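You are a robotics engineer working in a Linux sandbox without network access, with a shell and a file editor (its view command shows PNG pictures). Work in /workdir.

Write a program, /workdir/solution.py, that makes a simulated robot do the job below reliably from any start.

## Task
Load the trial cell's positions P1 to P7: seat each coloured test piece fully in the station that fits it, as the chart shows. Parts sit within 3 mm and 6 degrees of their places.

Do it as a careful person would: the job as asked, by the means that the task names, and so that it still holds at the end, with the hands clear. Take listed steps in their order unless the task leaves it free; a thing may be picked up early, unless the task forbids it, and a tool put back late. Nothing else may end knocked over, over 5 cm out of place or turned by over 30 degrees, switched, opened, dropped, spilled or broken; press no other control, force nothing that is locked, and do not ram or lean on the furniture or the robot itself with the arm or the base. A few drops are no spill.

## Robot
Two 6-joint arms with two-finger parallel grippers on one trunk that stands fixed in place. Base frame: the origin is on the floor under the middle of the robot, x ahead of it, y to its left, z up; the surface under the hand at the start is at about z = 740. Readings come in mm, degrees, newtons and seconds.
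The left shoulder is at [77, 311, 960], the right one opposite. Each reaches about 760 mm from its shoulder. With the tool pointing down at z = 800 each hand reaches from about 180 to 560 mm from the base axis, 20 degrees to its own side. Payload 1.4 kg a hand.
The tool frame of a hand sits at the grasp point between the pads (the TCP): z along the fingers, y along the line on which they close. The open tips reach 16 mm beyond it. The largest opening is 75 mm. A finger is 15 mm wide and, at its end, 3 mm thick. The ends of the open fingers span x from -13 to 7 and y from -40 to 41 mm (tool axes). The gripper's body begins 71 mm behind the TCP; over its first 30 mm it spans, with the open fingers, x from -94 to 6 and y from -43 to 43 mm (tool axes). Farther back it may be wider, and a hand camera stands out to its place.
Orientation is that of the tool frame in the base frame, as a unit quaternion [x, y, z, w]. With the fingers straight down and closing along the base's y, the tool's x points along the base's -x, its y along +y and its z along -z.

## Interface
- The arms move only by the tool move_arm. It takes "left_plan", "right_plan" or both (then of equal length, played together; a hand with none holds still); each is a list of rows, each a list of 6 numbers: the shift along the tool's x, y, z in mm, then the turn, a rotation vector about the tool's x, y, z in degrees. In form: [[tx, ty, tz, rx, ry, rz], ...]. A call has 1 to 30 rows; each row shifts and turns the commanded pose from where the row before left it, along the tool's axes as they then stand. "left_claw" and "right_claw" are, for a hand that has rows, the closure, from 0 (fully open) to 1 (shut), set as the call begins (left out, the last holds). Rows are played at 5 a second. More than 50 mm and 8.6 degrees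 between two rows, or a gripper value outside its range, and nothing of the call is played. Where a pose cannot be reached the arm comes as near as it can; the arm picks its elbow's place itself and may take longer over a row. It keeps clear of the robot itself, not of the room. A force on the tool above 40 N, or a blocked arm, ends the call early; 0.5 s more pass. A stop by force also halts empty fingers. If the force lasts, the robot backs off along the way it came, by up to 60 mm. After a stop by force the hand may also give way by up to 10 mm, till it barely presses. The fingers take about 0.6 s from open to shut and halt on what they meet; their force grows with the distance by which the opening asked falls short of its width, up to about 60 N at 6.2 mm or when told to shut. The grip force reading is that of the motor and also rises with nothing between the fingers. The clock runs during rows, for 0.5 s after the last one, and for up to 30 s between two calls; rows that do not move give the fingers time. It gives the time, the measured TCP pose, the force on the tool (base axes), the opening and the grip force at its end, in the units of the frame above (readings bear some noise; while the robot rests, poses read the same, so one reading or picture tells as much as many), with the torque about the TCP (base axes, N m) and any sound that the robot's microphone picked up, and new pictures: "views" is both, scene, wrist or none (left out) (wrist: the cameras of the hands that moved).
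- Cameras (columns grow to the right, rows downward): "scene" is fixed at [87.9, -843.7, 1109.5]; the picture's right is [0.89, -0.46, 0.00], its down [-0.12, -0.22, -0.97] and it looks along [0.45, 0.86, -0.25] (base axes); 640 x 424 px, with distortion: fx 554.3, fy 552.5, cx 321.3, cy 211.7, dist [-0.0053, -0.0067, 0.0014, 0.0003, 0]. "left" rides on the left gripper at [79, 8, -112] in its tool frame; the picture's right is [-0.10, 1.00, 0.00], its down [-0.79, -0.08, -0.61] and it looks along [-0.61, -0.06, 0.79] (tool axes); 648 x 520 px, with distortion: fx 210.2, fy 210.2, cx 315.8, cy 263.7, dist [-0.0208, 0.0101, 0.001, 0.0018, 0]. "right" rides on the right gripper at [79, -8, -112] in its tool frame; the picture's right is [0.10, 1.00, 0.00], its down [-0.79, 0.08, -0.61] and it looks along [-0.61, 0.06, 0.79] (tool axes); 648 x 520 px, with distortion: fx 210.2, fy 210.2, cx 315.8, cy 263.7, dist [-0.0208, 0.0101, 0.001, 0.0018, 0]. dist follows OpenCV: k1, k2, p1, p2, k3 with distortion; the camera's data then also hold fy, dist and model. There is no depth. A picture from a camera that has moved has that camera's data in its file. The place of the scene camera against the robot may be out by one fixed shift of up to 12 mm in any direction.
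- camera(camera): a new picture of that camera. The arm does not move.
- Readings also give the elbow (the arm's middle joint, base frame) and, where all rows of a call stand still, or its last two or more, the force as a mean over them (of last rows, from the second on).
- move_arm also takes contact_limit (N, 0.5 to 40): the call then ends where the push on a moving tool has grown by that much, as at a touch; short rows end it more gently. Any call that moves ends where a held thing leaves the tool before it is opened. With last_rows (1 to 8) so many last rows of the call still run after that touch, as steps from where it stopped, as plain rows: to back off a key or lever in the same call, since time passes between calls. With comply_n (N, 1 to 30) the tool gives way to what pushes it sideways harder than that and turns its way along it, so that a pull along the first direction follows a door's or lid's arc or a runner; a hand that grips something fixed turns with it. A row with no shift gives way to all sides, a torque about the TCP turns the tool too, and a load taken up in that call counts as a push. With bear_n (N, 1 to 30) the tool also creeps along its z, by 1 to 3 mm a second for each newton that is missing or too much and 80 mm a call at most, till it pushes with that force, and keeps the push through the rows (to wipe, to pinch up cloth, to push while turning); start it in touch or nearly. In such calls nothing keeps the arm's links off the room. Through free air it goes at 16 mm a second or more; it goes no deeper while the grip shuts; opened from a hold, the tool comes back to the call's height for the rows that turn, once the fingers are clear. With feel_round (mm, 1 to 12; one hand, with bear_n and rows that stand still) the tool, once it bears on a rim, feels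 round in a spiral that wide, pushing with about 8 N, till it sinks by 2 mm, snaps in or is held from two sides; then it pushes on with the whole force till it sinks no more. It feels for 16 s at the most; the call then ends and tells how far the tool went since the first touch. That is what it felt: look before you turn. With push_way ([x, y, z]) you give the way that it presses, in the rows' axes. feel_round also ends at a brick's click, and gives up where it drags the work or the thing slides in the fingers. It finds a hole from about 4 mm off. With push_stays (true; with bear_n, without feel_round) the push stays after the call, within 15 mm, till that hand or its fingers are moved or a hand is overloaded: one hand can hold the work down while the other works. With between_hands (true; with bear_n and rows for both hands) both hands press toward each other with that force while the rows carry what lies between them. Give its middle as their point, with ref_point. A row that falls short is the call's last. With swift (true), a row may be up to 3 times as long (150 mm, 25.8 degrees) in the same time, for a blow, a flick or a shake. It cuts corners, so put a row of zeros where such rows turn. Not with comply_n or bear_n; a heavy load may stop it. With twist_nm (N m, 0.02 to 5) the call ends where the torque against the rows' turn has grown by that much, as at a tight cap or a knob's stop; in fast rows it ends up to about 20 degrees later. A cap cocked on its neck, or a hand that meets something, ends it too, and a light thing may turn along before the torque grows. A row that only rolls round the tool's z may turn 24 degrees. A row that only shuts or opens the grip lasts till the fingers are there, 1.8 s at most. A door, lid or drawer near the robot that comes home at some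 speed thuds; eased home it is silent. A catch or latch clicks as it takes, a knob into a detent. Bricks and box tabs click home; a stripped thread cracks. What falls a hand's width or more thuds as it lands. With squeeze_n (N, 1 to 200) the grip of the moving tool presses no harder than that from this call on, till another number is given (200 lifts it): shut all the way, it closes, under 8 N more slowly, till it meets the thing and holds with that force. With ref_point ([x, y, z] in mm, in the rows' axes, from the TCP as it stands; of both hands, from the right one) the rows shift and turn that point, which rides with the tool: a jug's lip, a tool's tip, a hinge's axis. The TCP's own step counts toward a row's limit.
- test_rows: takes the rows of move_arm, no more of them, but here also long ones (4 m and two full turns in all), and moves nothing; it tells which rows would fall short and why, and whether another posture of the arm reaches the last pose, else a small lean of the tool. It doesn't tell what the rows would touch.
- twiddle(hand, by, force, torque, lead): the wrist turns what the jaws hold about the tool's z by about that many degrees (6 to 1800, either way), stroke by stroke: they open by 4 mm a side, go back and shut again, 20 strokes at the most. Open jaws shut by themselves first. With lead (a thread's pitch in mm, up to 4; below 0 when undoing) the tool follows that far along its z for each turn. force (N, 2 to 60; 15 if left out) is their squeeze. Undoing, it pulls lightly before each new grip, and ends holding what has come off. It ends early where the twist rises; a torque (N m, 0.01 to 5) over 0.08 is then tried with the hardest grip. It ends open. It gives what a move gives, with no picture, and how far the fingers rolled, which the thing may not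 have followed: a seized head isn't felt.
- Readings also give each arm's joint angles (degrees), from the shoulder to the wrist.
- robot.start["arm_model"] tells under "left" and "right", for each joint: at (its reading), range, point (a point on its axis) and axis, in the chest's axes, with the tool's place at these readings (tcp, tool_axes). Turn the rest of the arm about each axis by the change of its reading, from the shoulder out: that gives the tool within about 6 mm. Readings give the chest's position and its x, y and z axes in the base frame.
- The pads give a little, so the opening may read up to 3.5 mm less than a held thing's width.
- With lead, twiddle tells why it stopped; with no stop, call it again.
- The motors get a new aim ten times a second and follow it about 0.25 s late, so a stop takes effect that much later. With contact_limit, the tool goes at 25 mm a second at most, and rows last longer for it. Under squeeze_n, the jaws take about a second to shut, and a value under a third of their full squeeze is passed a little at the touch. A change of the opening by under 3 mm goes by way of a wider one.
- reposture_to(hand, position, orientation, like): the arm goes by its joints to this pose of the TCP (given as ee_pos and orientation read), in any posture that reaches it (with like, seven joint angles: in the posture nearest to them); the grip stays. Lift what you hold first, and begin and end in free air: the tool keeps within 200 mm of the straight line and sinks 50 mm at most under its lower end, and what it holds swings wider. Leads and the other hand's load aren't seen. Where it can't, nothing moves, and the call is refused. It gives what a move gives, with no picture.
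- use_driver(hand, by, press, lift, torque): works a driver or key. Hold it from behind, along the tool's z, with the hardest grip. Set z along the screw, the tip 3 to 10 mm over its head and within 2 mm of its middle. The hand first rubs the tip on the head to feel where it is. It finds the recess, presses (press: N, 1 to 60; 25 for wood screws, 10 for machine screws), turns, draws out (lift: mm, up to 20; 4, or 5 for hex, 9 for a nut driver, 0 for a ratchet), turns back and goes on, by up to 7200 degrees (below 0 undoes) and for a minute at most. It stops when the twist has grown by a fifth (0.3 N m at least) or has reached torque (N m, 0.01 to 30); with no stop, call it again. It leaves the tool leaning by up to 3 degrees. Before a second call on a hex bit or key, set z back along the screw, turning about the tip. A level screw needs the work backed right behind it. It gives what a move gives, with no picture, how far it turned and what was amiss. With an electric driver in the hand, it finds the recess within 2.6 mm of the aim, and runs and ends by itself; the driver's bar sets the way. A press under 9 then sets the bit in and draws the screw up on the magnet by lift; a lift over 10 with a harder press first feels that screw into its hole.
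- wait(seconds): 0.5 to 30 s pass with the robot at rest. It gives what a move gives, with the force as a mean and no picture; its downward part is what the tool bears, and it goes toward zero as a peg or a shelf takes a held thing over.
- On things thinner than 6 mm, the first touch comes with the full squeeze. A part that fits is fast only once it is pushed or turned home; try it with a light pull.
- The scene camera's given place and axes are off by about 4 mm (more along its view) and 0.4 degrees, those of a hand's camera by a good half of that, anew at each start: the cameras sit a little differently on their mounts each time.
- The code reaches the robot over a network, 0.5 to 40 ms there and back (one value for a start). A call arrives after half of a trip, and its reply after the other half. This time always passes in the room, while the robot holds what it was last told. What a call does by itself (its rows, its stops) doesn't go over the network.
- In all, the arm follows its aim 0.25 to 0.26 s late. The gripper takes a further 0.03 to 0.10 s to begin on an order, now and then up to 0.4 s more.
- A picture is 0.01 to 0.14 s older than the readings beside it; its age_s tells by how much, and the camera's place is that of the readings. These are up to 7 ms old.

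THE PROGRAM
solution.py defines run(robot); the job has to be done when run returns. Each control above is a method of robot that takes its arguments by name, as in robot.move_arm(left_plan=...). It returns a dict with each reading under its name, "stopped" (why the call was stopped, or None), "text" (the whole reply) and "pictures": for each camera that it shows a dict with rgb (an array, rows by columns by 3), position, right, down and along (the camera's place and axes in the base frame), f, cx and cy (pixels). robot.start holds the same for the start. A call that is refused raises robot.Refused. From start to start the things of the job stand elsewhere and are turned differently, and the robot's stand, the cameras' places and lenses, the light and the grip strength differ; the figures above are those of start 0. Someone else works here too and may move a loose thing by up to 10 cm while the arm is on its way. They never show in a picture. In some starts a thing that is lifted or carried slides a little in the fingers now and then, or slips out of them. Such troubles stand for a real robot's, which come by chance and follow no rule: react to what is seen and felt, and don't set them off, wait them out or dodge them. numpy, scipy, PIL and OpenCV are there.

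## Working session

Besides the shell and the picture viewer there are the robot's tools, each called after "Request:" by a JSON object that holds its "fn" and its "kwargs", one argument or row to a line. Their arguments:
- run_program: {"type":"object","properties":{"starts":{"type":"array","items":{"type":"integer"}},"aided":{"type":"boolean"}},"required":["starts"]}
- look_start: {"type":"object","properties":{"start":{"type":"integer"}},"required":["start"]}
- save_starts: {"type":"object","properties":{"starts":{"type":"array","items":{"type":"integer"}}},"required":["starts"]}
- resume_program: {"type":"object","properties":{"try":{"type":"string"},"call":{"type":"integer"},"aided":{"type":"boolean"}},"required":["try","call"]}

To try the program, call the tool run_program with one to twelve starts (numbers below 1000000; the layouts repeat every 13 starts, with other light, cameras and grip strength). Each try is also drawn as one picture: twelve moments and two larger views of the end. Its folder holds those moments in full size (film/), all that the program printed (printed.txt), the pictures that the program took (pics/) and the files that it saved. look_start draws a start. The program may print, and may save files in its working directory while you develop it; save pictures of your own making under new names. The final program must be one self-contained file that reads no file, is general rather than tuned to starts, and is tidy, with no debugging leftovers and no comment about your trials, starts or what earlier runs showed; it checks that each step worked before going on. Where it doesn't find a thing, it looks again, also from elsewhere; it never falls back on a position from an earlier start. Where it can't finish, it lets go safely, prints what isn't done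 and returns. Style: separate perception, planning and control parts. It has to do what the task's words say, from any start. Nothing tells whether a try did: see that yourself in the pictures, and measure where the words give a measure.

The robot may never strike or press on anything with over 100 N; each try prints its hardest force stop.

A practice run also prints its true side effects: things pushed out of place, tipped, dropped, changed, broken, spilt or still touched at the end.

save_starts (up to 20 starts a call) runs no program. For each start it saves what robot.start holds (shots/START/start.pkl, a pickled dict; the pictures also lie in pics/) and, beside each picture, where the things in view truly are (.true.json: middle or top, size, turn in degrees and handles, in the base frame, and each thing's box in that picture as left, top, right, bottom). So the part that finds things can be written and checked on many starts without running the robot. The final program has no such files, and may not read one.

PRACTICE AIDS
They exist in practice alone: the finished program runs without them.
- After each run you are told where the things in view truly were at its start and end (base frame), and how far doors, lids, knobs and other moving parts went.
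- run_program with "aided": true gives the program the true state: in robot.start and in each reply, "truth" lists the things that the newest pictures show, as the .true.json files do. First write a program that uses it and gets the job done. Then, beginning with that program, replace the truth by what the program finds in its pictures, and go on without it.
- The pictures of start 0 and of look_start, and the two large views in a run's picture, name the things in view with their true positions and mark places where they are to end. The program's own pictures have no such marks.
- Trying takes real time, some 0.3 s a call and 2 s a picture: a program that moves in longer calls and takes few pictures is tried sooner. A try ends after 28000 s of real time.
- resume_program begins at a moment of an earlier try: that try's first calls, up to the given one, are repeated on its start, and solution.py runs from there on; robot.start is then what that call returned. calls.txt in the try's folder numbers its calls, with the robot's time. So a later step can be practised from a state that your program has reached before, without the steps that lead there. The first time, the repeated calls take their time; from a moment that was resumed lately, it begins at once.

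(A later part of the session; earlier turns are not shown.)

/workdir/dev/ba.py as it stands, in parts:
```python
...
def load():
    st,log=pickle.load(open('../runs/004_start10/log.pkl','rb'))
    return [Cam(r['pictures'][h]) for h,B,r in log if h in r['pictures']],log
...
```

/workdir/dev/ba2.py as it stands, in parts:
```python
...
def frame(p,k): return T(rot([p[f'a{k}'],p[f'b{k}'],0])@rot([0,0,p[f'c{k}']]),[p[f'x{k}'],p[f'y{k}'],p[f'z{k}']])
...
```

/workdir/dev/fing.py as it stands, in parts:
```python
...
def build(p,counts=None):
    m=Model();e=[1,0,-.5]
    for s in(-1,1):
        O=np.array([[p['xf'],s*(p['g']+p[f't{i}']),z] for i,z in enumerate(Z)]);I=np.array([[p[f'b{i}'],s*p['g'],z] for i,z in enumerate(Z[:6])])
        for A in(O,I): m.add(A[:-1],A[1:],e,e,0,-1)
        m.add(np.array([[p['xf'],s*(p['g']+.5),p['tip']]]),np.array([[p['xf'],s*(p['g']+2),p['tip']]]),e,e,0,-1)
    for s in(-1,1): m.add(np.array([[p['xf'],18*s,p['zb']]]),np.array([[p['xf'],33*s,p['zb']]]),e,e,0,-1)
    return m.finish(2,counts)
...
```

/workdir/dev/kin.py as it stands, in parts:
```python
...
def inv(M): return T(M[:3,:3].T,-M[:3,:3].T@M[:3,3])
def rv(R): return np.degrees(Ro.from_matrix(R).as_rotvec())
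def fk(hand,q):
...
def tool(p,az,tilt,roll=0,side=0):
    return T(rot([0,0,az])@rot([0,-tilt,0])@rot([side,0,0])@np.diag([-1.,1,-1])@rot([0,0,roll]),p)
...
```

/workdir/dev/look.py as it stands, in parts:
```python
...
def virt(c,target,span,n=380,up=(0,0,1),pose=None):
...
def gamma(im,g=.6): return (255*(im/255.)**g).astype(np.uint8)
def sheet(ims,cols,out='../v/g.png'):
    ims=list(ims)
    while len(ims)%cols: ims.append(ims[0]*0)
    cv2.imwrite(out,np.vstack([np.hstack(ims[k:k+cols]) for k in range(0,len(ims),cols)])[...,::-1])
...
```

```bash
cd /workdir; cat solution.py; cat dev/explore.py dev/col.py; python3 - <<'E'
import pickle,json
p,_=pickle.load(open('dev/poses3.pkl','rb'));print({k:round(float(v),2) for k,v in p.items()})
print(open('shots/0/pics/'+sorted(__import__('os').listdir('shots/0/pics'))[0]).read()[:600])
E
ls shots/0 shots/0/pics runs/009_start3; cat shots/0/pics/*scene.true.json | head -c 2500
```

```text
import sys,os,pickle,time
sys.path.insert(0,'/workdir/dev')
import numpy as np
from kin import *
from explore import rows_between,ok
D=np.array([.55,1.8,1.3,1.05,1.0,.8])
def sched(mode):
    if mode==0: return [(-1)**(k//2)*(1.5-k*.06) for k in range(16)]
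    if mode==1: return [(-1)**(k//2)*(1.25-k*.06) for k in range(12)]
    if mode==2: return [(-1)**k*(1.7-k*.06) for k in range(16)]
    if mode==3: return [(-1)**(k//2)*(1.7-k*.14) for k in range(8)]
def run(robot):
    r=robot.start;log=[]
    cmd={h:pose(r,h) for h in SIDE}
    def play(Q):
        nonlocal r
        kw={}
        for h in SIDE:
            Ms=[cmd[h]]+[fk(h,q) for q in Q[h]];cmd[h]=Ms[-1]
            kw[h+'_plan']=[np.r_[(E:=inv(a)@b)[:3,3],rv(E[:3,:3])].tolist() for a,b in zip(Ms,Ms[1:])]
        A=np.array(kw['left_plan']+kw['right_plan'])
        if np.linalg.norm(A[:,:3],axis=1).max()>49 or np.linalg.norm(A[:,3:],axis=1).max()>8.5: kw['swift']=True
        t=r['t'];r=robot.move_arm(**kw,views='none')
        if r['stopped']: print(r['stopped'])
        return r['t']-t
    q={h:joints(r,h) for h in SIDE};rng=np.random.default_rng(0)
    for x,z,tilt in((480,880,10),(660,890,45)):
        q0={h:ik(h,tool([x,300*SIDE[h],z],0,tilt)) for h in SIDE}
        play({h:[q[h]+(q0[h]-q[h])*k/18 for k in range(1,19)] for h in SIDE});q=dict(q0)
        for t in range(3):
          for mode in range(4):
            q1={h:q0[h]+rng.normal(size=6)*[3,2,2,3,3,3] for h in SIDE}
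            dt=play({h:[q[h]+(q1[h]-q[h])*k/4+np.sign(q1[h]-q[h])*D for k in range(1,5)]+[q1[h]+np.sign(q1[h]-q[h])*D] for h in SIDE})
            for h in SIDE: log.append((x,'ff',h,q1[h],joints(r,h),pose(r,h),dt,q1[h]-q[h]))
            q=q1
            dt=play({h:[q[h]+D*[1,1,-1,1,1,1]*s for s in sched(mode)]+[q[h]] for h in SIDE})
            for h in SIDE: log.append((x,mode,h,q1[h],joints(r,h),pose(r,h),dt,0))
    pickle.dump(log,open('log.pkl','wb'))
import sys,os,pickle,time
sys.path.insert(0,'/workdir/dev')
import numpy as np
from kin import *
np.set_printoptions(precision=1,suppress=True,linewidth=150)
def rows_between(h,A,B,mm=40,deg=7):
    qa,qb=ik(h,A),ik(h,B)
    for n in range(1,200):
        Ms=[A]+[fk(h,qa+(qb-qa)*k/n) for k in range(1,n)]+[B]
        rows=[np.r_[(D:=inv(a)@b)[:3,3],rv(D[:3,:3])] for a,b in zip(Ms,Ms[1:])]
        if all(np.linalg.norm(r[:3])<mm and np.linalg.norm(r[3:])<deg for r in rows): return [r.tolist() for r in rows]
def ok(h,B):
    q=ik(h,B)
    return not(q is None or (q<LIM[:,0]+3).any() or (q>LIM[:,1]-3).any() or q[2]<28)
def run(robot):
    r=robot.start
    log=[]
    cmd={h:pose(r,h) for h in SIDE}
    def go(h,B,views='wrist'):
        nonlocal r
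        q=ik(h,B)
        rows=rows_between(h,cmd[h],B)+[[0]*6]*2
        while rows:
            r=robot.move_arm(**{h+'_plan':rows[:30]},views=views if len(rows)<=30 else 'none');rows=rows[30:]
        cmd[h]=B
        if r['stopped']: print('STOP',r['stopped'])
        log.append((h,B,r))
    rng=np.random.default_rng(1)
    for h in('left','right'):
        s=SIDE[h];home=cmd[h];L=[]
        while len(L)<28:
            x,y,z=rng.uniform(470,640),rng.uniform(-200,200),rng.uniform(895,960)
            az=np.degrees(np.arctan2(y-300*s,x-60))
            B=tool([x,y,z],az,rng.uniform(-10,35),rng.uniform(-100,100),rng.uniform(-25,25))
            if not ok(h,B): continue
            cam=B@[79,0,-112,1]
            if cam[2]<950 or cam[0]>640 or cam[0]<400 or abs(cam[1])>230: continue
            back=B@[-94,0,-71,1]
            if back[2]<900 or back[0]>690: continue
            L.append(B)
        while L:
            q=ik(h,cmd[h]);k=int(np.argmin([np.abs(ik(h,B)-q).sum() for B in L]))
            go(h,L.pop(k))
        go(h,home,'both')
    pickle.dump((robot.start,log),open('log.pkl','wb'))
from cam import *
import json
np.set_printoptions(precision=0,suppress=True,linewidth=150)
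S={}
for s in range(33):
    d=pickle.load(open(f'../shots/{s}/start.pkl','rb'))
    for c in('scene','left','right'):
        im=d['pictures'][c]['rgb'];f=im.astype(np.float32)
        g=f.reshape(-1,3);k=(g.min(1)>70)&(g.max(1)<240)&(np.ptp(g,axis=1)<.25*g.max(1));w=np.median(g[k]/g[k].mean(1,keepdims=True),0)
        hsv=cv2.cvtColor(f/w.astype(np.float32)/255,cv2.COLOR_RGB2HSV);S.setdefault('w',[]).append(w*100)
        for t in json.load(open(f'../shots/{s}/pics/000_{c}.true.json'))['things']:
            if 'box' not in t or 'chart' in t['name']: continue
            a,b,e,h=t['box']
            if min(e-a,h-b)<14: continue
            P=hsv[(b+h)//2-2:(b+h)//2+3,(a+e)//2-2:(a+e)//2+3].reshape(-1,3)*[1,100,100];P[P[:,0]>330,0]-=360
            S.setdefault(t['name'],[]).append(np.median(P,0))
for n,v in S.items(): print(n,len(v),np.percentile(v,[0,5,50,95,100],axis=0).T.round().tolist())
{'W': 447.91, 'xf': -70.57, 'xb': 168.0, 'pitch': 110.0, 'lw': 28.3, 'lh': 18.3, 'l1': -52.75, 'l2': 50.31, 'row': 96.24, 'x1': 0.17, 'y1': 165.09, 'z1': 25.18, 'a1': 0.88, 'b1': -0.27, 'c1': 0.0, 'x2': 96.18, 'y2': 110.09, 'z2': 74.95, 'a2': 0.15, 'b2': -0.07, 'c2': 30.07, 'x3': 0.24, 'y3': 55.04, 'z3': 22.89, 'a3': -0.01, 'b3': -0.1, 'c3': 0.0, 'x4': 86.57, 'y4': 0.0, 'z4': 89.59, 'a4': 0.24, 'b4': -21.91, 'c4': 90.08, 'x5': 0.22, 'y5': -55.0, 'z5': 27.34, 'a5': 0.02, 'b5': -0.22, 'c5': -69.94, 'x6': 96.05, 'y6': -103.9, 'z6': 62.27, 'a6': -15.54, 'b6': -0.26, 'c6': -89.45, 'x7': 0.21, 'y7': -165.05, 'z7': 27.56, 'a7': 0.19, 'b7': 0.28, 'c7': 50.3, 'ro1': 25.78, 'ri1': 18.8, 'h1': 25.0, 'o2': 45.68, 'i2': 29.28, 'h2': 24.57, 'ro3': 24.8, 't3': 6.91, 'rp3': 9.49, 'hp3': 32.64, 'rt3': 7.92, 'ro4': 30.77, 'ri4': 16.88, 'rs4': 24.02, 'h4': 25.73, 'f5': 23.98, 't5': 9.58, 'g5': 15.15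, 'w5': 29.61, 'u5': 13.88, 'd5': 21.1, 'L5': 67.95, 'W5': 38.86, 'L6': 59.72, 'W6': 31.5, 'l6': 45.76, 'w6': 18.03, 'h6': 23.08, 'L7': 71.85, 'W7': 35.66, 't7': 7.29, 's7': 19.0, 'rp7': 4.79, 'hp7': 18.6, 'rt7': 4.08, 'rf': 19.96, 'hf': 4.13, 'rc': 12.87, 'gx': 158.18, 'gy': 213.95, 'gs': 83.13, 'gh': 93.22, 'gw': 11.28, 'gr': 4.68}
{"position": [190.3, 464.7, 1116.0], "right": [0.083, 0.9965, 0.0097], "down": [0.7903, -0.0717, 0.6085], "along": [0.6071, -0.0428, -0.7935], "f": 210.2, "cx": 315.8, "cy": 263.7, "fy": 210.2, "dist": [-0.0208, 0.0101, 0.001, 0.0018, 0], "model": "radial", "age_s": 0.026}
runs/009_start3:
calls.txt
film
film.png
log.pkl
pics
printed.txt
solution.py

shots/0:
pics
start.pkl

shots/0/pics:
000_left.json
000_left.png
000_left.true.json
000_right.json
000_right.png
000_right.true.json
000_scene.json
000_scene.png
000_scene.true.json
{"time_s": 0.0, "things": [{"name": "round slug", "centre": [585.0, 316.0, 767.0], "size": [34.0, 34.0, 54.0], "yaw": -40.0, "tilt": 0, "foot_top_z": [740.0, 794.0], "box": [271, 203, 286, 228]}, {"name": "square block", "centre": [574.0, -347.0, 767.0], "size": [28.0, 28.0, 54.0], "yaw": -90.0, "tilt": 0, "foot_top_z": [740.0, 794.0], "box": [454, 305, 486, 354]}, {"name": "hollow bush", "centre": [561.0, -435.0, 762.0], "size": [34.0, 34.0, 44.0], "yaw": 65.0, "tilt": 0, "foot_top_z": [740.0, 784.0], "box": [496, 343, 530, 390]}, {"name": "hexagon plug", "centre": [382.0, 240.0, 768.0], "size": [30.0, 26.0, 56.0], "yaw": -179.0, "tilt": 0, "foot_top_z": [740.0, 796.0], "box": [195, 221, 211, 250]}, {"name": "short shaft", "centre": [471.0, 339.0, 755.0], "size": [72.0, 30.0, 30.0], "yaw": 146.0, "tilt": 0, "foot_top_z": [740.0, 770.0], "box": [213, 217, 245, 231]}, {"name": "flat key", "centre": [709.0, 290.0, 764.0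], "size": [44.0, 16.0, 48.0], "yaw": -170.0, "tilt": 0, "foot_top_z": [740.0, 788.0], "box": [325, 201, 339, 224]}, {"name": "two-hole link", "centre": [435.0, -307.0, 751.0], "size": [64.0, 24.0, 22.0], "yaw": -2.0, "tilt": 0, "foot_top_z": [740.0, 762.0], "box": [339, 336, 388, 368]}]}
```

View /workdir/start0/pics/000_scene.png

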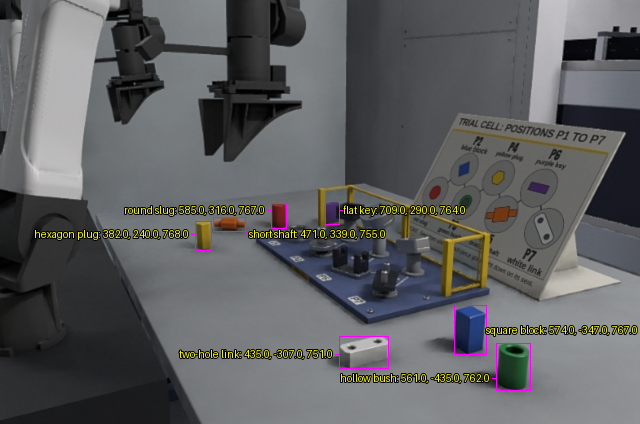

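View /workdir/start0/pics/000_right.png

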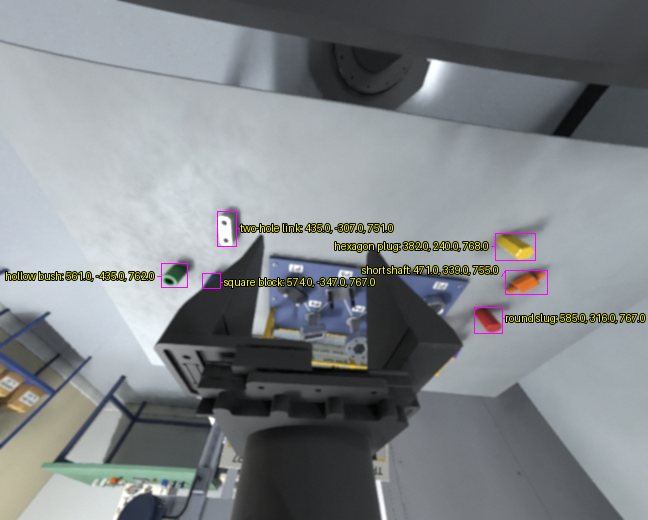

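```bash
cd /workdir/dev; cat > lay.py <<'E'
import json,pickle,numpy as np
from kin import *
F=pickle.load(open('fix.pkl','rb'))
for s in range(13):
    th={}
    for c in('scene','left','right'):
        for t in json.load(open(f'../shots/{s}/pics/000_{c}.true.json'))['things']: th[t['name']]=t
    C=F[s][1]
    print(s,C[:3,3].round(),rv(C[:3,:3]).round(1),' '.join(f"{n.split()[-1]}({t['centre'][0]:.0f},{t['centre'][1]:.0f},{t['yaw']:.0f})" for n,t in sorted(th.items()) if 'centre' in t))
E
python3 lay.py; python3 - <<'E'
import sys;sys.path.insert(0,'/workdir/dev')
from ba2 import *
cams,log=load();p,poses=pickle.load(open('poses3.pkl','rb'))
ims=[]
for s,i in L:
    im,pr=virt(cams[i],frame(p,s)[:3,3] if s<8 else [120,200*(1 if i==9 else -1),50],100 if s<8 else 170,n=330,pose=poses[i]);ims.append(gamma(im))
sheet(ims,4)
E
```

```text
0 [562.   8. 758.] [-0.  -0.3 -0.1] key(709,290,-170) plug(382,240,-179) bush(561,-435,65) slug(585,316,-40) shaft(471,339,146) block(574,-347,-90) link(435,-307,-2)
1 [607. -44. 770.] [ 0.2 -0.1 -0. ] key(777,229,-72) plug(452,394,165) bush(423,-309,12) slug(557,193,4) shaft(476,228,-179) block(725,-440,15) link(488,-116,-76)
2 [ 516. -109.  764.] [-0.  -0.4  0. ] key(591,170,132) plug(491,307,-176) bush(337,-498,68) slug(425,162,18) shaft(574,280,149) block(376,-229,96) link(582,-540,-107)
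3 [616.  57. 754.] [ 0.5 -0.2  0.2] key(413,391,-155) plug(517,137,90) bush(473,-193,55) slug(471,85,90) shaft(514,262,-141) block(583,-366,158) link(495,-22,-155)
4 [ 315. -468.  763.] [ -0.    0.1 -44.7] key(558,-146,-81) plug(655,-257,131) bush(230,-740,-95) slug(341,-171,58) shaft(606,-72,-110) block(101,-693,-85) link(104,-496,83)
5 [524.   6. 762.] [ 0.2 -0.5  0.2] key(547,436,105) plug(481,404,7) bush(426,-277,-148) slug(652,311,-98) shaft(458,327,96) block(520,-314,-32) link(507,-455,-72)
6 [557.   4. 758.] [ 0.1 -0.8 -0.1] key(608,397,-77) plug(529,247,-148) bush(357,-285,-137) slug(555,353,170) shaft(378,115,-68) block(740,-330,-135) link(581,-278,18)
7 [513. -97. 761.] [ 0.3 -0.2 -0.1] key(651,186,-93) plug(532,205,-66) bush(666,-398,66) slug(486,353,-164) shaft(397,275,128) block(511,-392,-53) link(400,-211,-152)
8 [557. -59. 760.] [-0.   0.3 -0. ] key(579,320,-23) plug(411,187,19) bush(508,-494,100) slug(547,204,-27) shaft(476,348,157) block(704,-349,-56) link(399,-282,-138)
9 [505. -45. 761.] [ 0.2 -0.1  0.5] key(450,270,157) plug(610,205,-119) bush(457,-376,74) slug(459,203,-150) shaft(409,-13,93) block(547,-393,150) link(624,-506,-179)
10 [504.  -8. 752.] [ 0.   0.2 -0.5] key(405,362,-93) plug(538,359,-118) bush(517,-279,48) slug(541,295,-56) shaft(588,446,-121) block(613,-246,-100) link(458,-385,71)
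11 [508. 102. 769.] [-3.8 -0.3 -1. ] key(348,150,-8) plug(326,297,-62) bush(329,-305,-84) slug(483,390,81) shaft(403,300,-12) block(541,-323,163) link(356,73,97)
12 [512.  48. 770.] [-0.1 -0.2 -0.1] key(412,308,45) plug(349,140,175) bush(532,-417,34) slug(504,293,116) shaft(306,379,69) block(566,-324,49) link(449,-213,86)
```

View /workdir/v/g.png

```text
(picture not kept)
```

```bash
mkdir -p /workdir/src; cd /workdir/src; df -h /workdir | tail -1; du -sh /workdir/runs
cat > 10_geometry.py <<'E'
"""Load the trial cell: seat the seven test pieces in their stations P1 to P7.

Lengths are in mm and angles in degrees; poses are 4 x 4 matrices. The work is planned in the cell
frame: its origin is on the plate between P3 and P5, x points to the rail, y to P1, z up.
The file has six parts: geometry, models, perception, planning, control and the job itself.
"""
from dataclasses import dataclass, field
from functools import cached_property

import cv2
import numpy as np
from numpy.linalg import inv, norm
from scipy.spatial import ConvexHull
from scipy.spatial.transform import Rotation

# ======================================================================================== geometry

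X, Y, Z = range(3)
EYE = np.eye(4)
UP = np.array([0., 0., 1.])


def unit(vectors):
    return vectors / np.maximum(norm(vectors, axis=-1, keepdims=True), 1e-9)


def dot(a, b):
    return (a * b).sum(-1)


def ramp(value, zero, one):
    """Rises from 0 to 1 as the value goes from `zero` to `one`."""
    return np.clip((value - zero) / (one - zero), 0, 1)


def shift(x=0., y=0., z=0.):
    offset = np.stack(np.broadcast_arrays(x, y, z), -1)
    pose = np.tile(EYE, offset.shape[:-1] + (1, 1))
    pose[..., :3, 3] = offset
    return pose


def spin(axis, degrees):
    angle = np.radians(degrees)
    i, j = (axis + 1) % 3, (axis + 2) % 3
    pose = np.tile(EYE, np.shape(angle) + (1, 1))
    pose[..., i, i] = pose[..., j, j] = np.cos(angle)
    pose[..., j, i], pose[..., i, j] = np.sin(angle), -np.sin(angle)
    return pose


def pose_of(vector):
    """Pose from six numbers: a shift and a rotation vector."""
    vector = np.asarray(vector, float)
    pose = shift(vector[..., 0], vector[..., 1], vector[..., 2])
    turns = Rotation.from_rotvec(vector[..., 3:].reshape(-1, 3), degrees=True)
    pose[..., :3, :3] = turns.as_matrix().reshape(vector.shape[:-1] + (3, 3))
    return pose


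def vector_of(pose):
    turns = Rotation.from_matrix(pose[..., :3, :3].reshape(-1, 3, 3)).as_rotvec(degrees=True)
    return np.concatenate([pose[..., :3, 3], turns.reshape(pose.shape[:-2] + (3,))], -1)


def carry(pose, points):
    return points @ np.swapaxes(pose[..., :3, :3], -1, -2) + pose[..., None, :3, 3]


def moved(pose, offset):
    """The pose shifted by an offset that is given in the outer frame."""
    return shift(*np.moveaxis(np.asarray(offset, float), -1, 0)) @ pose


def spread(*deviations):
    return np.diag(np.square(np.array(deviations, float)))


SIDES = {"left": 1, "right": -1}
JOINT_RANGE = np.array([[-148, -88, 14, -88, 2, -118], [173, 118, 175, 88, 178, 118]], float)
PARKED = np.array([-33., 6., 93., 81., 90., -32.])
SHOULDER, SHOULDER_OUT = np.array([60., 300., 960.]), 20.
UPPER_ARM, FOREARM, FOREARM_RISE, WRIST_LINK = 264., 245., 60., 74.
WRIST_TO_TOOL = shift(166.3, 0, -44) @ spin(Y, 90)


def shoulder_of(hand):
    return SHOULDER * [1, SIDES[hand], 1]


def arm_frames(hand, joints):
    """Base-frame poses of the elbow, the two wrist joints and the tool."""
    side, q = SIDES[hand], np.moveaxis(np.asarray(joints, float), -1, 0)
    upper = shift(*shoulder_of(hand)) @ spin(Z, -side * q[0]) @ shift(SHOULDER_OUT) @ spin(Y, q[1])
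    elbow = upper @ shift(z=UPPER_ARM) @ spin(Y, q[2] - 90)
    bend = elbow @ shift(FOREARM, 0, FOREARM_RISE) @ spin(Y, q[3])
    wrist = bend @ shift(WRIST_LINK) @ spin(Z, side * (q[4] - 90))
    return elbow, bend, wrist, wrist @ spin(X, -side * q[5]) @ WRIST_TO_TOOL


def tool_at(hand, joints):
    return arm_frames(hand, joints)[-1]


def joints_for(hand, tool):
    """Joint angles for base-frame tool poses; NaN where the arm is too short."""
    side = SIDES[hand]
    wrist = tool @ inv(WRIST_TO_TOOL)
    x, y, z = np.moveaxis(wrist[..., :3, 3] - shoulder_of(hand), -1, 0)
    heading = np.degrees(np.arctan2(y, x))
    local = spin(Z, -heading) @ wrist
    pitch = np.arctan2(-local[..., 2, 0], local[..., 0, 0])
    yaw = np.arcsin(np.clip(local[..., 1, 0], -1, 1))
    roll = np.arctan2(-local[..., 1, 2], local[..., 1, 1])
    out = np.hypot(x, y) - SHOULDER_OUT - WRIST_LINK * np.cos(pitch)
    up = z + WRIST_LINK * np.sin(pitch)
    lower = np.hypot(FOREARM, FOREARM_RISE)
    cosine = (out ** 2 + up ** 2 - UPPER_ARM ** 2 - lower ** 2) / (2 * UPPER_ARM * lower)
    fold = np.arccos(np.where(np.abs(cosine) <= 1, cosine, np.nan))
    lean = np.arctan2(out, up) - np.arctan2(lower * np.sin(fold), UPPER_ARM + lower * cosine)
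    elbow = fold + np.arctan2(FOREARM_RISE, FOREARM)
    rest = [lean, elbow, pitch - lean - elbow + np.pi / 2, np.pi / 2 + side * yaw, -side * roll]
    return np.stack([-side * heading, *np.degrees(rest)], -1)


def joint_room(joints):
    """Distance of the tightest joint from the end of its range; below 0 if out of reach."""
    room = np.minimum(joints - JOINT_RANGE[0], JOINT_RANGE[1] - joints).min(-1)
    return np.nan_to_num(room, nan=-1.)


class Solid:
    """A convex body, given by points that span it."""

    def __init__(self, corners, planes=None):
        if planes is None:
            planes = np.unique(ConvexHull(corners).equations.round(4), axis=0)
        self.corners, self.planes = corners, planes
        self.low, self.high = corners.min(0), corners.max(0)
        self.middle = (self.low + self.high) / 2
        self.radius = norm(corners - self.middle, axis=1).max()

    def placed(self, pose):
        return Solid(carry(pose, self.corners), self.planes @ inv(pose))

    def distance(self, points):
        """A lower bound of the distance from the body; below 0 inside it."""
        return (points @ self.planes[:, :3].T + self.planes[:, 3]).max(-1)

    def hides(self, eye, points):
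        """Whether the body stands between each point and the eye."""
        length = norm(eye - points, axis=1)
        way, toward = (eye - points) / length[:, None], self.middle - points
        nearest = np.clip(dot(toward, way), 0, length)[:, None] * way
        hidden = norm(toward - nearest, axis=1) < self.radius
        if hidden.any():
            slope = way[hidden] @ self.planes[:, :3].T
            slope[np.abs(slope) < 1e-9] = 1e-9
            meet = -(points[hidden] @ self.planes[:, :3].T + self.planes[:, 3]) / slope
            enter = np.where(slope < 0, meet, 0).max(1)
            leave = np.minimum(np.where(slope > 0, meet, np.inf).min(1), length[hidden])
            hidden[hidden] = leave > np.maximum(enter, 1.5)
        return hidden


def circle(radius, corners=32, phase=0.):
    angles = np.radians(phase) + 2 * np.pi * np.arange(corners) / corners
    return radius * np.c_[np.cos(angles), np.sin(angles)]


def rectangle(length, width, cut=0.):
    a, b = length / 2, width / 2
    half = [[a, cut - b], [a, b - cut], [a - cut, b], [cut - a, b]] if cut else [[a, -b], [a, b]]
    return np.vstack([half, -np.array(half)])


def at_height(outline, z):
    return np.c_[outline, np.full(len(outline), float(z))]


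def block(xs, ys, zs):
    return Solid(np.array([[x, y, z] for x in xs for y in ys for z in zs], float))
E
cat > 20_models.py <<'E'


# ========================================================================================== models

CREASE, CONTOUR, BRIGHT_INSIDE, BRIGHT_LINE = range(4)


class Shape:
    """The solids of an object and the edges by which a camera can find it."""

    def __init__(self, rounding=0., spacing=3.):
        self.rounding, self.spacing = rounding, spacing
        self.solids, self.segments = [], []

    def lines(self, starts, ends, face=UP, other_face=UP, kind=CREASE):
        """Edges between two faces with the given outward normals."""
        count = len(starts)
        faces = [np.broadcast_to(normal, (count, 3)) for normal in (face, other_face)]
        self.segments.append(np.column_stack([starts, ends, *faces, np.broadcast_to(kind, count)]))
        return self

    def marking(self, outline, z, pose=EYE, kind=CREASE):
        """A closed line on a flat face: a label or the rim of a hole."""
        points = carry(pose, at_height(outline, z))
        return self.lines(points, np.roll(points, -1, 0), pose[:3, Z], pose[:3, Z], kind)

    def prism(self, outline, bottom, top, pose=EYE, rims=(CREASE, CREASE), sides=True):
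        low, high = (carry(pose, at_height(outline, z)) for z in (bottom, top))
        self.solids.append(Solid(np.vstack([low, high])))
        faces = unit(np.cross(np.roll(low, -1, 0) - low, high - low))
        for points, cap, kind in zip((low, high), (-pose[:3, Z], pose[:3, Z]), rims):
            if kind is not None:
                self.lines(points, np.roll(points, -1, 0), faces, cap, kind)
        if sides:
            before = np.roll(faces, 1, 0)
            self.lines(low, high, faces, before, np.where(dot(faces, before) > .75, CONTOUR, CREASE))
        return self

    @cached_property
    def corners(self):
        return np.vstack([solid.corners for solid in self.solids])

    @cached_property
    def samples(self):
        """Points along all edges, with their directions, their two faces and their kinds."""
        segments = np.vstack(self.segments)
        lengths = norm(segments[:, 3:6] - segments[:, :3], axis=1)
        counts = np.maximum(1, np.round(lengths / self.spacing)).astype(int)
        part = np.concatenate([(np.arange(count) + .5) / count for count in counts])
        rows = np.repeat(segments, counts, 0)
        along = rows[:, 3:6] - rows[:, :3]
        return rows[:, :3] + part[:, None] * along, unit(along), rows[:, 6:9], rows[:, 9:12], rows[:, 12]

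    def edges_seen_from(self, eye):
        """Visible edge points, their directions and kinds, and whether they bound the object."""
        points, _, face, other, kinds = self.samples
        sight = unit(eye - points)
        a, b = dot(sight, face), dot(sight, other)
        seen = np.flatnonzero(np.where(kinds == CONTOUR, a * b < 0, np.maximum(a, b) > .08))
        lifted = points[seen] + .3 * unit(face + other)[seen]
        for solid in self.solids:
            free = ~solid.hides(eye, lifted)
            seen, lifted = seen[free], lifted[free]
        points, along, face, other, kinds = (part[seen] for part in self.samples)
        outer = (a * b < 0)[seen]
        sideways = unit(np.cross(along, sight[seen]))
        flip = np.where(outer & (dot(sideways, face + other) < 0), -1, 1)[:, None]
        bulge = np.where(outer[:, None], sideways * flip, unit(face + other))
        core = (face + other) / (1 + dot(face, other))[:, None]
        return points + self.rounding * (bulge - core), along * flip, kinds, outer


# ---- the cell

TABLE_LEVEL, TABLE_X, TABLE_Y = -12., (-350., 460.), (-650., 650.)
PLATE_X, PLATE_Y = (-70.6, 165.), (-224., 224.)
PLATE_ABOVE_FLOOR = 752.
BACK_ROW, PITCH = 96.2, 55.
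RAIL_FRONT, RAIL_BACK, RAIL_SIDE, RAIL_TOP = 83.1, 158.2, 214., 93.2
STATIONS = [
    shift(.2, 165, 25.2),
    shift(96.2, 110, 75) @ spin(Z, 30),
    shift(.2, 55, 22.9),
    shift(86.6, 0, 89.6) @ spin(Y, -22) @ spin(Z, 90),
    shift(.2, -55, 27.3) @ spin(Z, -70),
    shift(96.1, -103.9, 62.3) @ spin(X, -15) @ spin(Z, -90),
    shift(.2, -165, 27.6) @ spin(Z, 50),
]


def add_plate(shape):
    for k in range(7):
        y, back = (3 - k) * PITCH, k % 2
        shape.marking(rectangle(18.3, 28.3) + [50.3 if back else -52.75, y], 0, kind=BRIGHT_INSIDE)
        if k < 6:
            here, there = np.array([[[BACK_ROW * back, y, 0]], [[BACK_ROW * (1 - back), y - PITCH, 0]]])
            shape.lines(.75 * here + .25 * there, .25 * here + .75 * there, kind=BRIGHT_LINE)
        if back:
            foot = shift(BACK_ROW, y)
            shape.prism(circle(20), 0, 4.1, foot, (None, CREASE), sides=False)
            shape.prism(circle(12.9), 4.1, STATIONS[k][Z, 3] - 26, foot, (None, None))
    border = at_height([[75, PLATE_Y[1]], [PLATE_X[0], PLATE_Y[1]], [PLATE_X[0], PLATE_Y[0]],
                        [75, PLATE_Y[0]]], 0)
    shape.lines(border[:-1], border[1:])


def add_stations(shape):
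    cup, square, pin, hexagon, forks, slot, twin_pins = STATIONS
    socket, stub, bare = (CONTOUR, CREASE), (None, CREASE), (None, None)
    shape.prism(circle(25.8), -25, 0, cup, stub).marking(circle(18.8), 0, cup)
    shape.prism(rectangle(45.7, 45.7, 3), -24.6, 0, square, socket).marking(rectangle(29.3, 29.3), 0, square)
    shape.prism(circle(24.8), -6.9, 0, pin, socket)
    shape.prism(circle(9.5, 24), 0, 30.6, pin, bare).marking(circle(7.9, 12), 32.6, pin)
    shape.prism(circle(30.8), -25.7, 0, hexagon, socket).marking(circle(16.9, 6), 0, hexagon)
    for screw in circle(24, 6):
        shape.marking(circle(3, 6) + screw, .5, hexagon)
    shape.prism(rectangle(68, 38.9, 3), -27.3, -21.1, forks, stub, sides=False)
    shape.prism(rectangle(59.7, 31.5, 3), -23.1, 0, slot, socket).marking(rectangle(45.8, 18), 0, slot)
    shape.prism(rectangle(71.9, 35.7, 5), -7.3, 0, twin_pins, socket, sides=False)
    for end in (-1, 1):
        shape.prism(rectangle(9.6, 15.2) + [24 * end, 0], -21.1, 0, forks, stub, sides=False)
        for prong in (-11.2, 11.2):
            shape.prism(rectangle(9.6, 7.2) + [24 * end, prong], -21.1, 13.9, forks, (None, CONTOUR))
        shape.prism(circle(4.8, 16) + [19 * end, 0], 0, 17.1, twin_pins, bare)
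        shape.marking(circle(4.1, 8) + [19 * end, 0], 18.6, twin_pins)


def add_rail(shape):
    bar = dict(bottom=RAIL_TOP - 5.7, top=RAIL_TOP - 1, rims=(CONTOUR, CONTOUR), sides=False)
    posts = [(RAIL_BACK, 0)] + [(x, y) for x in (RAIL_FRONT, RAIL_BACK) for y in (-RAIL_SIDE, RAIL_SIDE)]
    for post in posts:
        shape.prism(rectangle(11.3, 11.3) + post, 0, RAIL_TOP, rims=(None, CONTOUR))
    shape.prism(rectangle(4.7, 2 * RAIL_SIDE) + [RAIL_BACK, 0], **bar)
    for y in (-RAIL_SIDE, RAIL_SIDE):
        shape.prism(rectangle(RAIL_BACK - RAIL_FRONT, 4.7) + [(RAIL_FRONT + RAIL_BACK) / 2, y], **bar)
    return shape


def rail_walls(bottom, top):
    sides = [block((RAIL_FRONT - 6, RAIL_BACK + 6), (y - 6, y + 6), (bottom, top))
             for y in (-RAIL_SIDE, RAIL_SIDE)]
    return sides + [block((RAIL_BACK - 6, RAIL_BACK + 6), (-RAIL_SIDE, RAIL_SIDE), (bottom, top))]


CELL = Shape()
add_plate(CELL)
add_stations(CELL)
PLATE = block(PLATE_X, PLATE_Y, (TABLE_LEVEL, 0))
CHART_ZONE = Solid(np.array([[x, y, z] for y in (-380., 380.)
                             for x, z in ((205, TABLE_LEVEL), (310, 290), (460, 290), (460, TABLE_LEVEL))]))
FIXED_OBSTACLES = [*CELL.solids, *rail_walls(0, RAIL_TOP), PLATE, CHART_ZONE]
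add_rail(CELL)
RAIL_FRAME = add_rail(Shape()).solids + rail_walls(0, 7)


# ---- the pieces

@dataclass(eq=False)
class Piece:
    """A test piece. Its frame is at its middle, with z up as it sits in its station."""
    name: str
    hue: float | None       # None for white
    shape: Shape
    symmetries: np.ndarray  # turns that leave the piece looking the same
    rests: np.ndarray       # turns under which it lies still on a table; the first is upright
    closings: list          # ways to pinch it: (heading of the jaws' line, width, cost)
    grip_heights: tuple     # heights of the grasp point over its middle, the best first
    seat: np.ndarray        # its pose when it is fully seated
    stroke: float           # the way from the mouth of the station down to the seat
    yaws: np.ndarray = field(init=False)

    def __post_init__(self):
        upright = (self.symmetries[:, Z, Z] > .99).sum()
        self.yaws = np.arange(0, 360 / upright, 15.)


def turns_about(axis, count, flip_axis):
    turns = spin(axis, np.arange(count) * 360 / count)
    return np.vstack([turns, turns @ spin(flip_axis, 180)])


def peg(outline, height, holes=()):
    shape = Shape(rounding=1.5, spacing=2.).prism(outline, -height / 2, height / 2)
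    for hole in holes:
        shape.marking(hole, height / 2).marking(hole, height / 2, spin(X, 180))
    return shape


def shaft_shape():
    shape = Shape(rounding=1., spacing=2.).prism(circle(16.2, 8, 22.5), -17, 17, spin(Y, 90))
    for end in (-90, 90):
        shape.prism(circle(7, 16), 17, 36, spin(Y, end), (None, CREASE))
    return shape


STANDING_OR_LYING = spin(X, [0, 90])
ON_ANY_FACE = np.array([EYE, spin(X, 90), spin(Y, 90)])
PIECES = [
    Piece("red slug", 2, peg(circle(17), 54), turns_about(Z, 24, X), STANDING_OR_LYING,
          [(90, 34, 0)], (17, 22), STATIONS[0] @ shift(z=27 - 20), 20),
    Piece("blue block", 218, peg(rectangle(28, 28), 54), turns_about(Z, 4, X), STANDING_OR_LYING,
          [(90, 28, 0)], (17, 22), STATIONS[1] @ shift(z=27 - 20), 20),
    Piece("green bush", 135, peg(circle(17), 44, [circle(10.5)]), turns_about(Z, 24, X), STANDING_OR_LYING,
          [(90, 34, 0)], (8, 15), STATIONS[2] @ shift(z=22), 32.6),
    Piece("yellow plug", 45, peg(circle(15, 6), 56), turns_about(Z, 6, X), STANDING_OR_LYING,
          [(90, 26, 0), (0, 30, 4)], (18, 23), STATIONS[3] @ shift(z=28 - 20), 20),
    Piece("orange shaft", 21, shaft_shape(), turns_about(X, 8, Z), EYE[None],
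          [(90, 30, 0)], (5, 9), STATIONS[4] @ shift(z=7), 13.9),
    Piece("purple key", 273, peg(rectangle(44, 16), 48), turns_about(Z, 2, X), ON_ANY_FACE,
          [(90, 16, 0), (0, 44, .3)], (15, 20), STATIONS[5] @ shift(z=24 - 20), 20),
    Piece("white link", None, peg(rectangle(64, 24, 5), 22, [circle(6, 16) + [x, 0] for x in (-19, 19)]),
          turns_about(Z, 2, X), STANDING_OR_LYING, [(90, 24, 0)], (10, 13), STATIONS[6] @ shift(z=11), 18.6),
]


# ---- the hand, in the tool frame

FULL_OPENING = 75.
FINGER_FRONT, FINGER_TIP = 6., 16.
FINGER_LEVELS = np.array([14., 8., 0., -8., -20., -35., -50., -60.])
FINGER_THICKNESS = np.array([3.3, 4.3, 5.8, 7., 11.4, 17.9, 23.8, 23.7])
FINGER_BACK = np.array([-5.3, -11., -17.9, -23., -30.3, -40.9])
FINGER_PROFILE = np.array([(6, 16), (-5, 16), (-20, -2), (-40, -26), (-60, -42), (-92, -52), (-92, -63),
                           (6, -63)], float)
BODY_PROFILE = np.array([(6, -60), (-94, -60), (-94, -101), (6, -101)], float)
CAMERA_PROFILE = np.array([(6, -115), (62, -113), (74, -98), (98, -118), (86, -132)], float)
HAND_BODY = [block((-94, 8), (-66, 66), (-101, -60)), block((-75, -13), (-31, 31), (-200, -101))]


def finger_thickness(z):
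    return np.interp(-z, -FINGER_LEVELS, FINGER_THICKNESS)


def finger_shape(opening):
    """The outline of the two fingers as the hand's own camera sees it."""
    shape, facing = Shape(spacing=2.), unit(np.array([1., 0., -.5]))
    front = np.full(len(FINGER_LEVELS), FINGER_FRONT)
    for side in (-1, 1):
        ridge = np.c_[front, side * (opening / 2 + FINGER_THICKNESS), FINGER_LEVELS]
        back = np.c_[FINGER_BACK, np.full(6, side * opening / 2), FINGER_LEVELS[:6]]
        tip = np.array([[FINGER_FRONT, side * (opening / 2 + y), FINGER_TIP] for y in (.5, 2)])
        for line in (ridge, back, tip):
            shape.lines(line[:-1], line[1:], facing, facing)
    return shape


def hand_solids(opening):
    """What hides things from the hand's camera, drawn a little too large."""
    profile = FINGER_PROFILE[[0, 1, 2, 3, 6, 7]] + [1, 1.5]
    fingers = [Solid(np.array([[x, side * (opening / 2 + y), z] for x, z in profile
                               for y in (1, finger_thickness(z) + 1.5)])) for side in (-1, 1)]
    return fingers + HAND_BODY


def points_round(profile, spacing):
    edges = zip(profile, np.roll(profile, -1, 0))
    return np.vstack([np.linspace(a, b, int(norm(b - a) / spacing) + 1, endpoint=False) for a, b in edges])


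FINGER_RIM, BODY_RIM, CAMERA_RIM = (points_round(profile, spacing) for profile, spacing in
                                    ((FINGER_PROFILE, 8), (BODY_PROFILE, 15), (CAMERA_PROFILE, 12)))


def hand_points(hand, opening):
    """Points on the skin of the gripper and its camera."""
    depth = finger_thickness(FINGER_RIM[:, 1])
    layers = [(FINGER_RIM, side * (opening / 2 + y)) for side in (-1, 1) for y in (0, depth)]
    layers += [(BODY_RIM, y) for y in np.linspace(-43, 43, 6)]
    layers += [(CAMERA_RIM, 8 * SIDES[hand] + y) for y in (-14, 0, 14)]
    return np.vstack([np.insert(rim, 1, y, axis=1) for rim, y in layers])
E
cat > ../dev/build.py <<'E'
"""python3 dev/build.py [final] : src/*.py -> solution.py (dev: with hooks) and dev/sol.py"""
import glob,sys,re
src=''.join(open(f).read() for f in sorted(glob.glob('/workdir/src/*.py')))
dev=src+'\n\n'+open('/workdir/dev/hooks.py').read()
open('/workdir/dev/sol.py','w').write(dev)
if 'final' in sys.argv: open('/workdir/solution.py','w').write(''.join(l for l in src.splitlines(True) if not l.strip().startswith('dbg(')))
elif 'dev' in sys.argv: open('/workdir/solution.py','w').write(dev)
E
cat > ../dev/hooks.py <<'E'
def dbg(*a,**k): pass
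E
cd ../dev; python3 build.py; python3 - <<'E'
import time;t=time.time()
from sol import *
print(time.time()-t)
import kin,pickle
rng=np.random.default_rng(0)
for h in SIDES:
    q=np.array([20,30,70,40,60,50.])+rng.normal(size=(5,6))*10
    print(np.abs(tool_at(h,q)-[kin.fk(h,a) for a in q]).max(),np.abs(joints_for(h,tool_at(h,q))-q).max(),len(hand_points(h,75)))
e=[]
for s in range(33):
    d=pickle.load(open(f'../shots/{s}/start.pkl','rb'))
    for h in SIDES: e.append(joints_for(h,kin.pose(d,h))-np.delete(d['arm_model'][h]['at'] if isinstance(d['arm_model'][h],dict) and 'at' in d['arm_model'][h] and len(d['arm_model'][h]['at'])==7 else d[h+'_joint angles'],2))
print(np.abs(e).max(0),d['left_orientation'],d['left_ee_pos'],len(CELL.samples[0]),len(CELL.solids))
E
```

```text
/dev/vda        252G  1.8G   80G   3% /
190M	/workdir/runs
0.5068726539611816
4.547473508864641e-13 6.394884621840902e-14 349
4.547473508864641e-13 3.552713678800501e-14 349
[0.11192008 0.13878639 0.13984339 0.11728428 0.12650882 0.10384028] [-0.007, 1.0, 0.002, -0.007] [266.9, 452.4, 1000.2] 6023 30
```

```bash
cd /workdir/dev; python3 - <<'E'
import pickle,json,numpy as np,cv2
from look import sheet
ims=[]
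for s in range(33):
    d=pickle.load(open(f'../shots/{s}/start.pkl','rb'))
    for c in('scene','left','right'):
        im=d['pictures'][c]['rgb']
        for t in json.load(open(f'../shots/{s}/pics/000_{c}.true.json'))['things']:
            if 'link' in t['name'] and 'box' in t:
                a,b,e,h=t['box'];x,y=(a+e)//2,(b+h)//2
                r=max(28,int(max(e-a,h-b)*.8))
                o=cv2.resize(cv2.getRectSubPix(im,(2*r,2*r),(x,y)),(130,130),interpolation=cv2.INTER_CUBIC);cv2.putText(o,f'{s}{c[0]}',(2,12),0,.4,(255,0,0));ims.append(o)
print(len(ims));sheet(ims[:80],10)
E
```

```text
84
```

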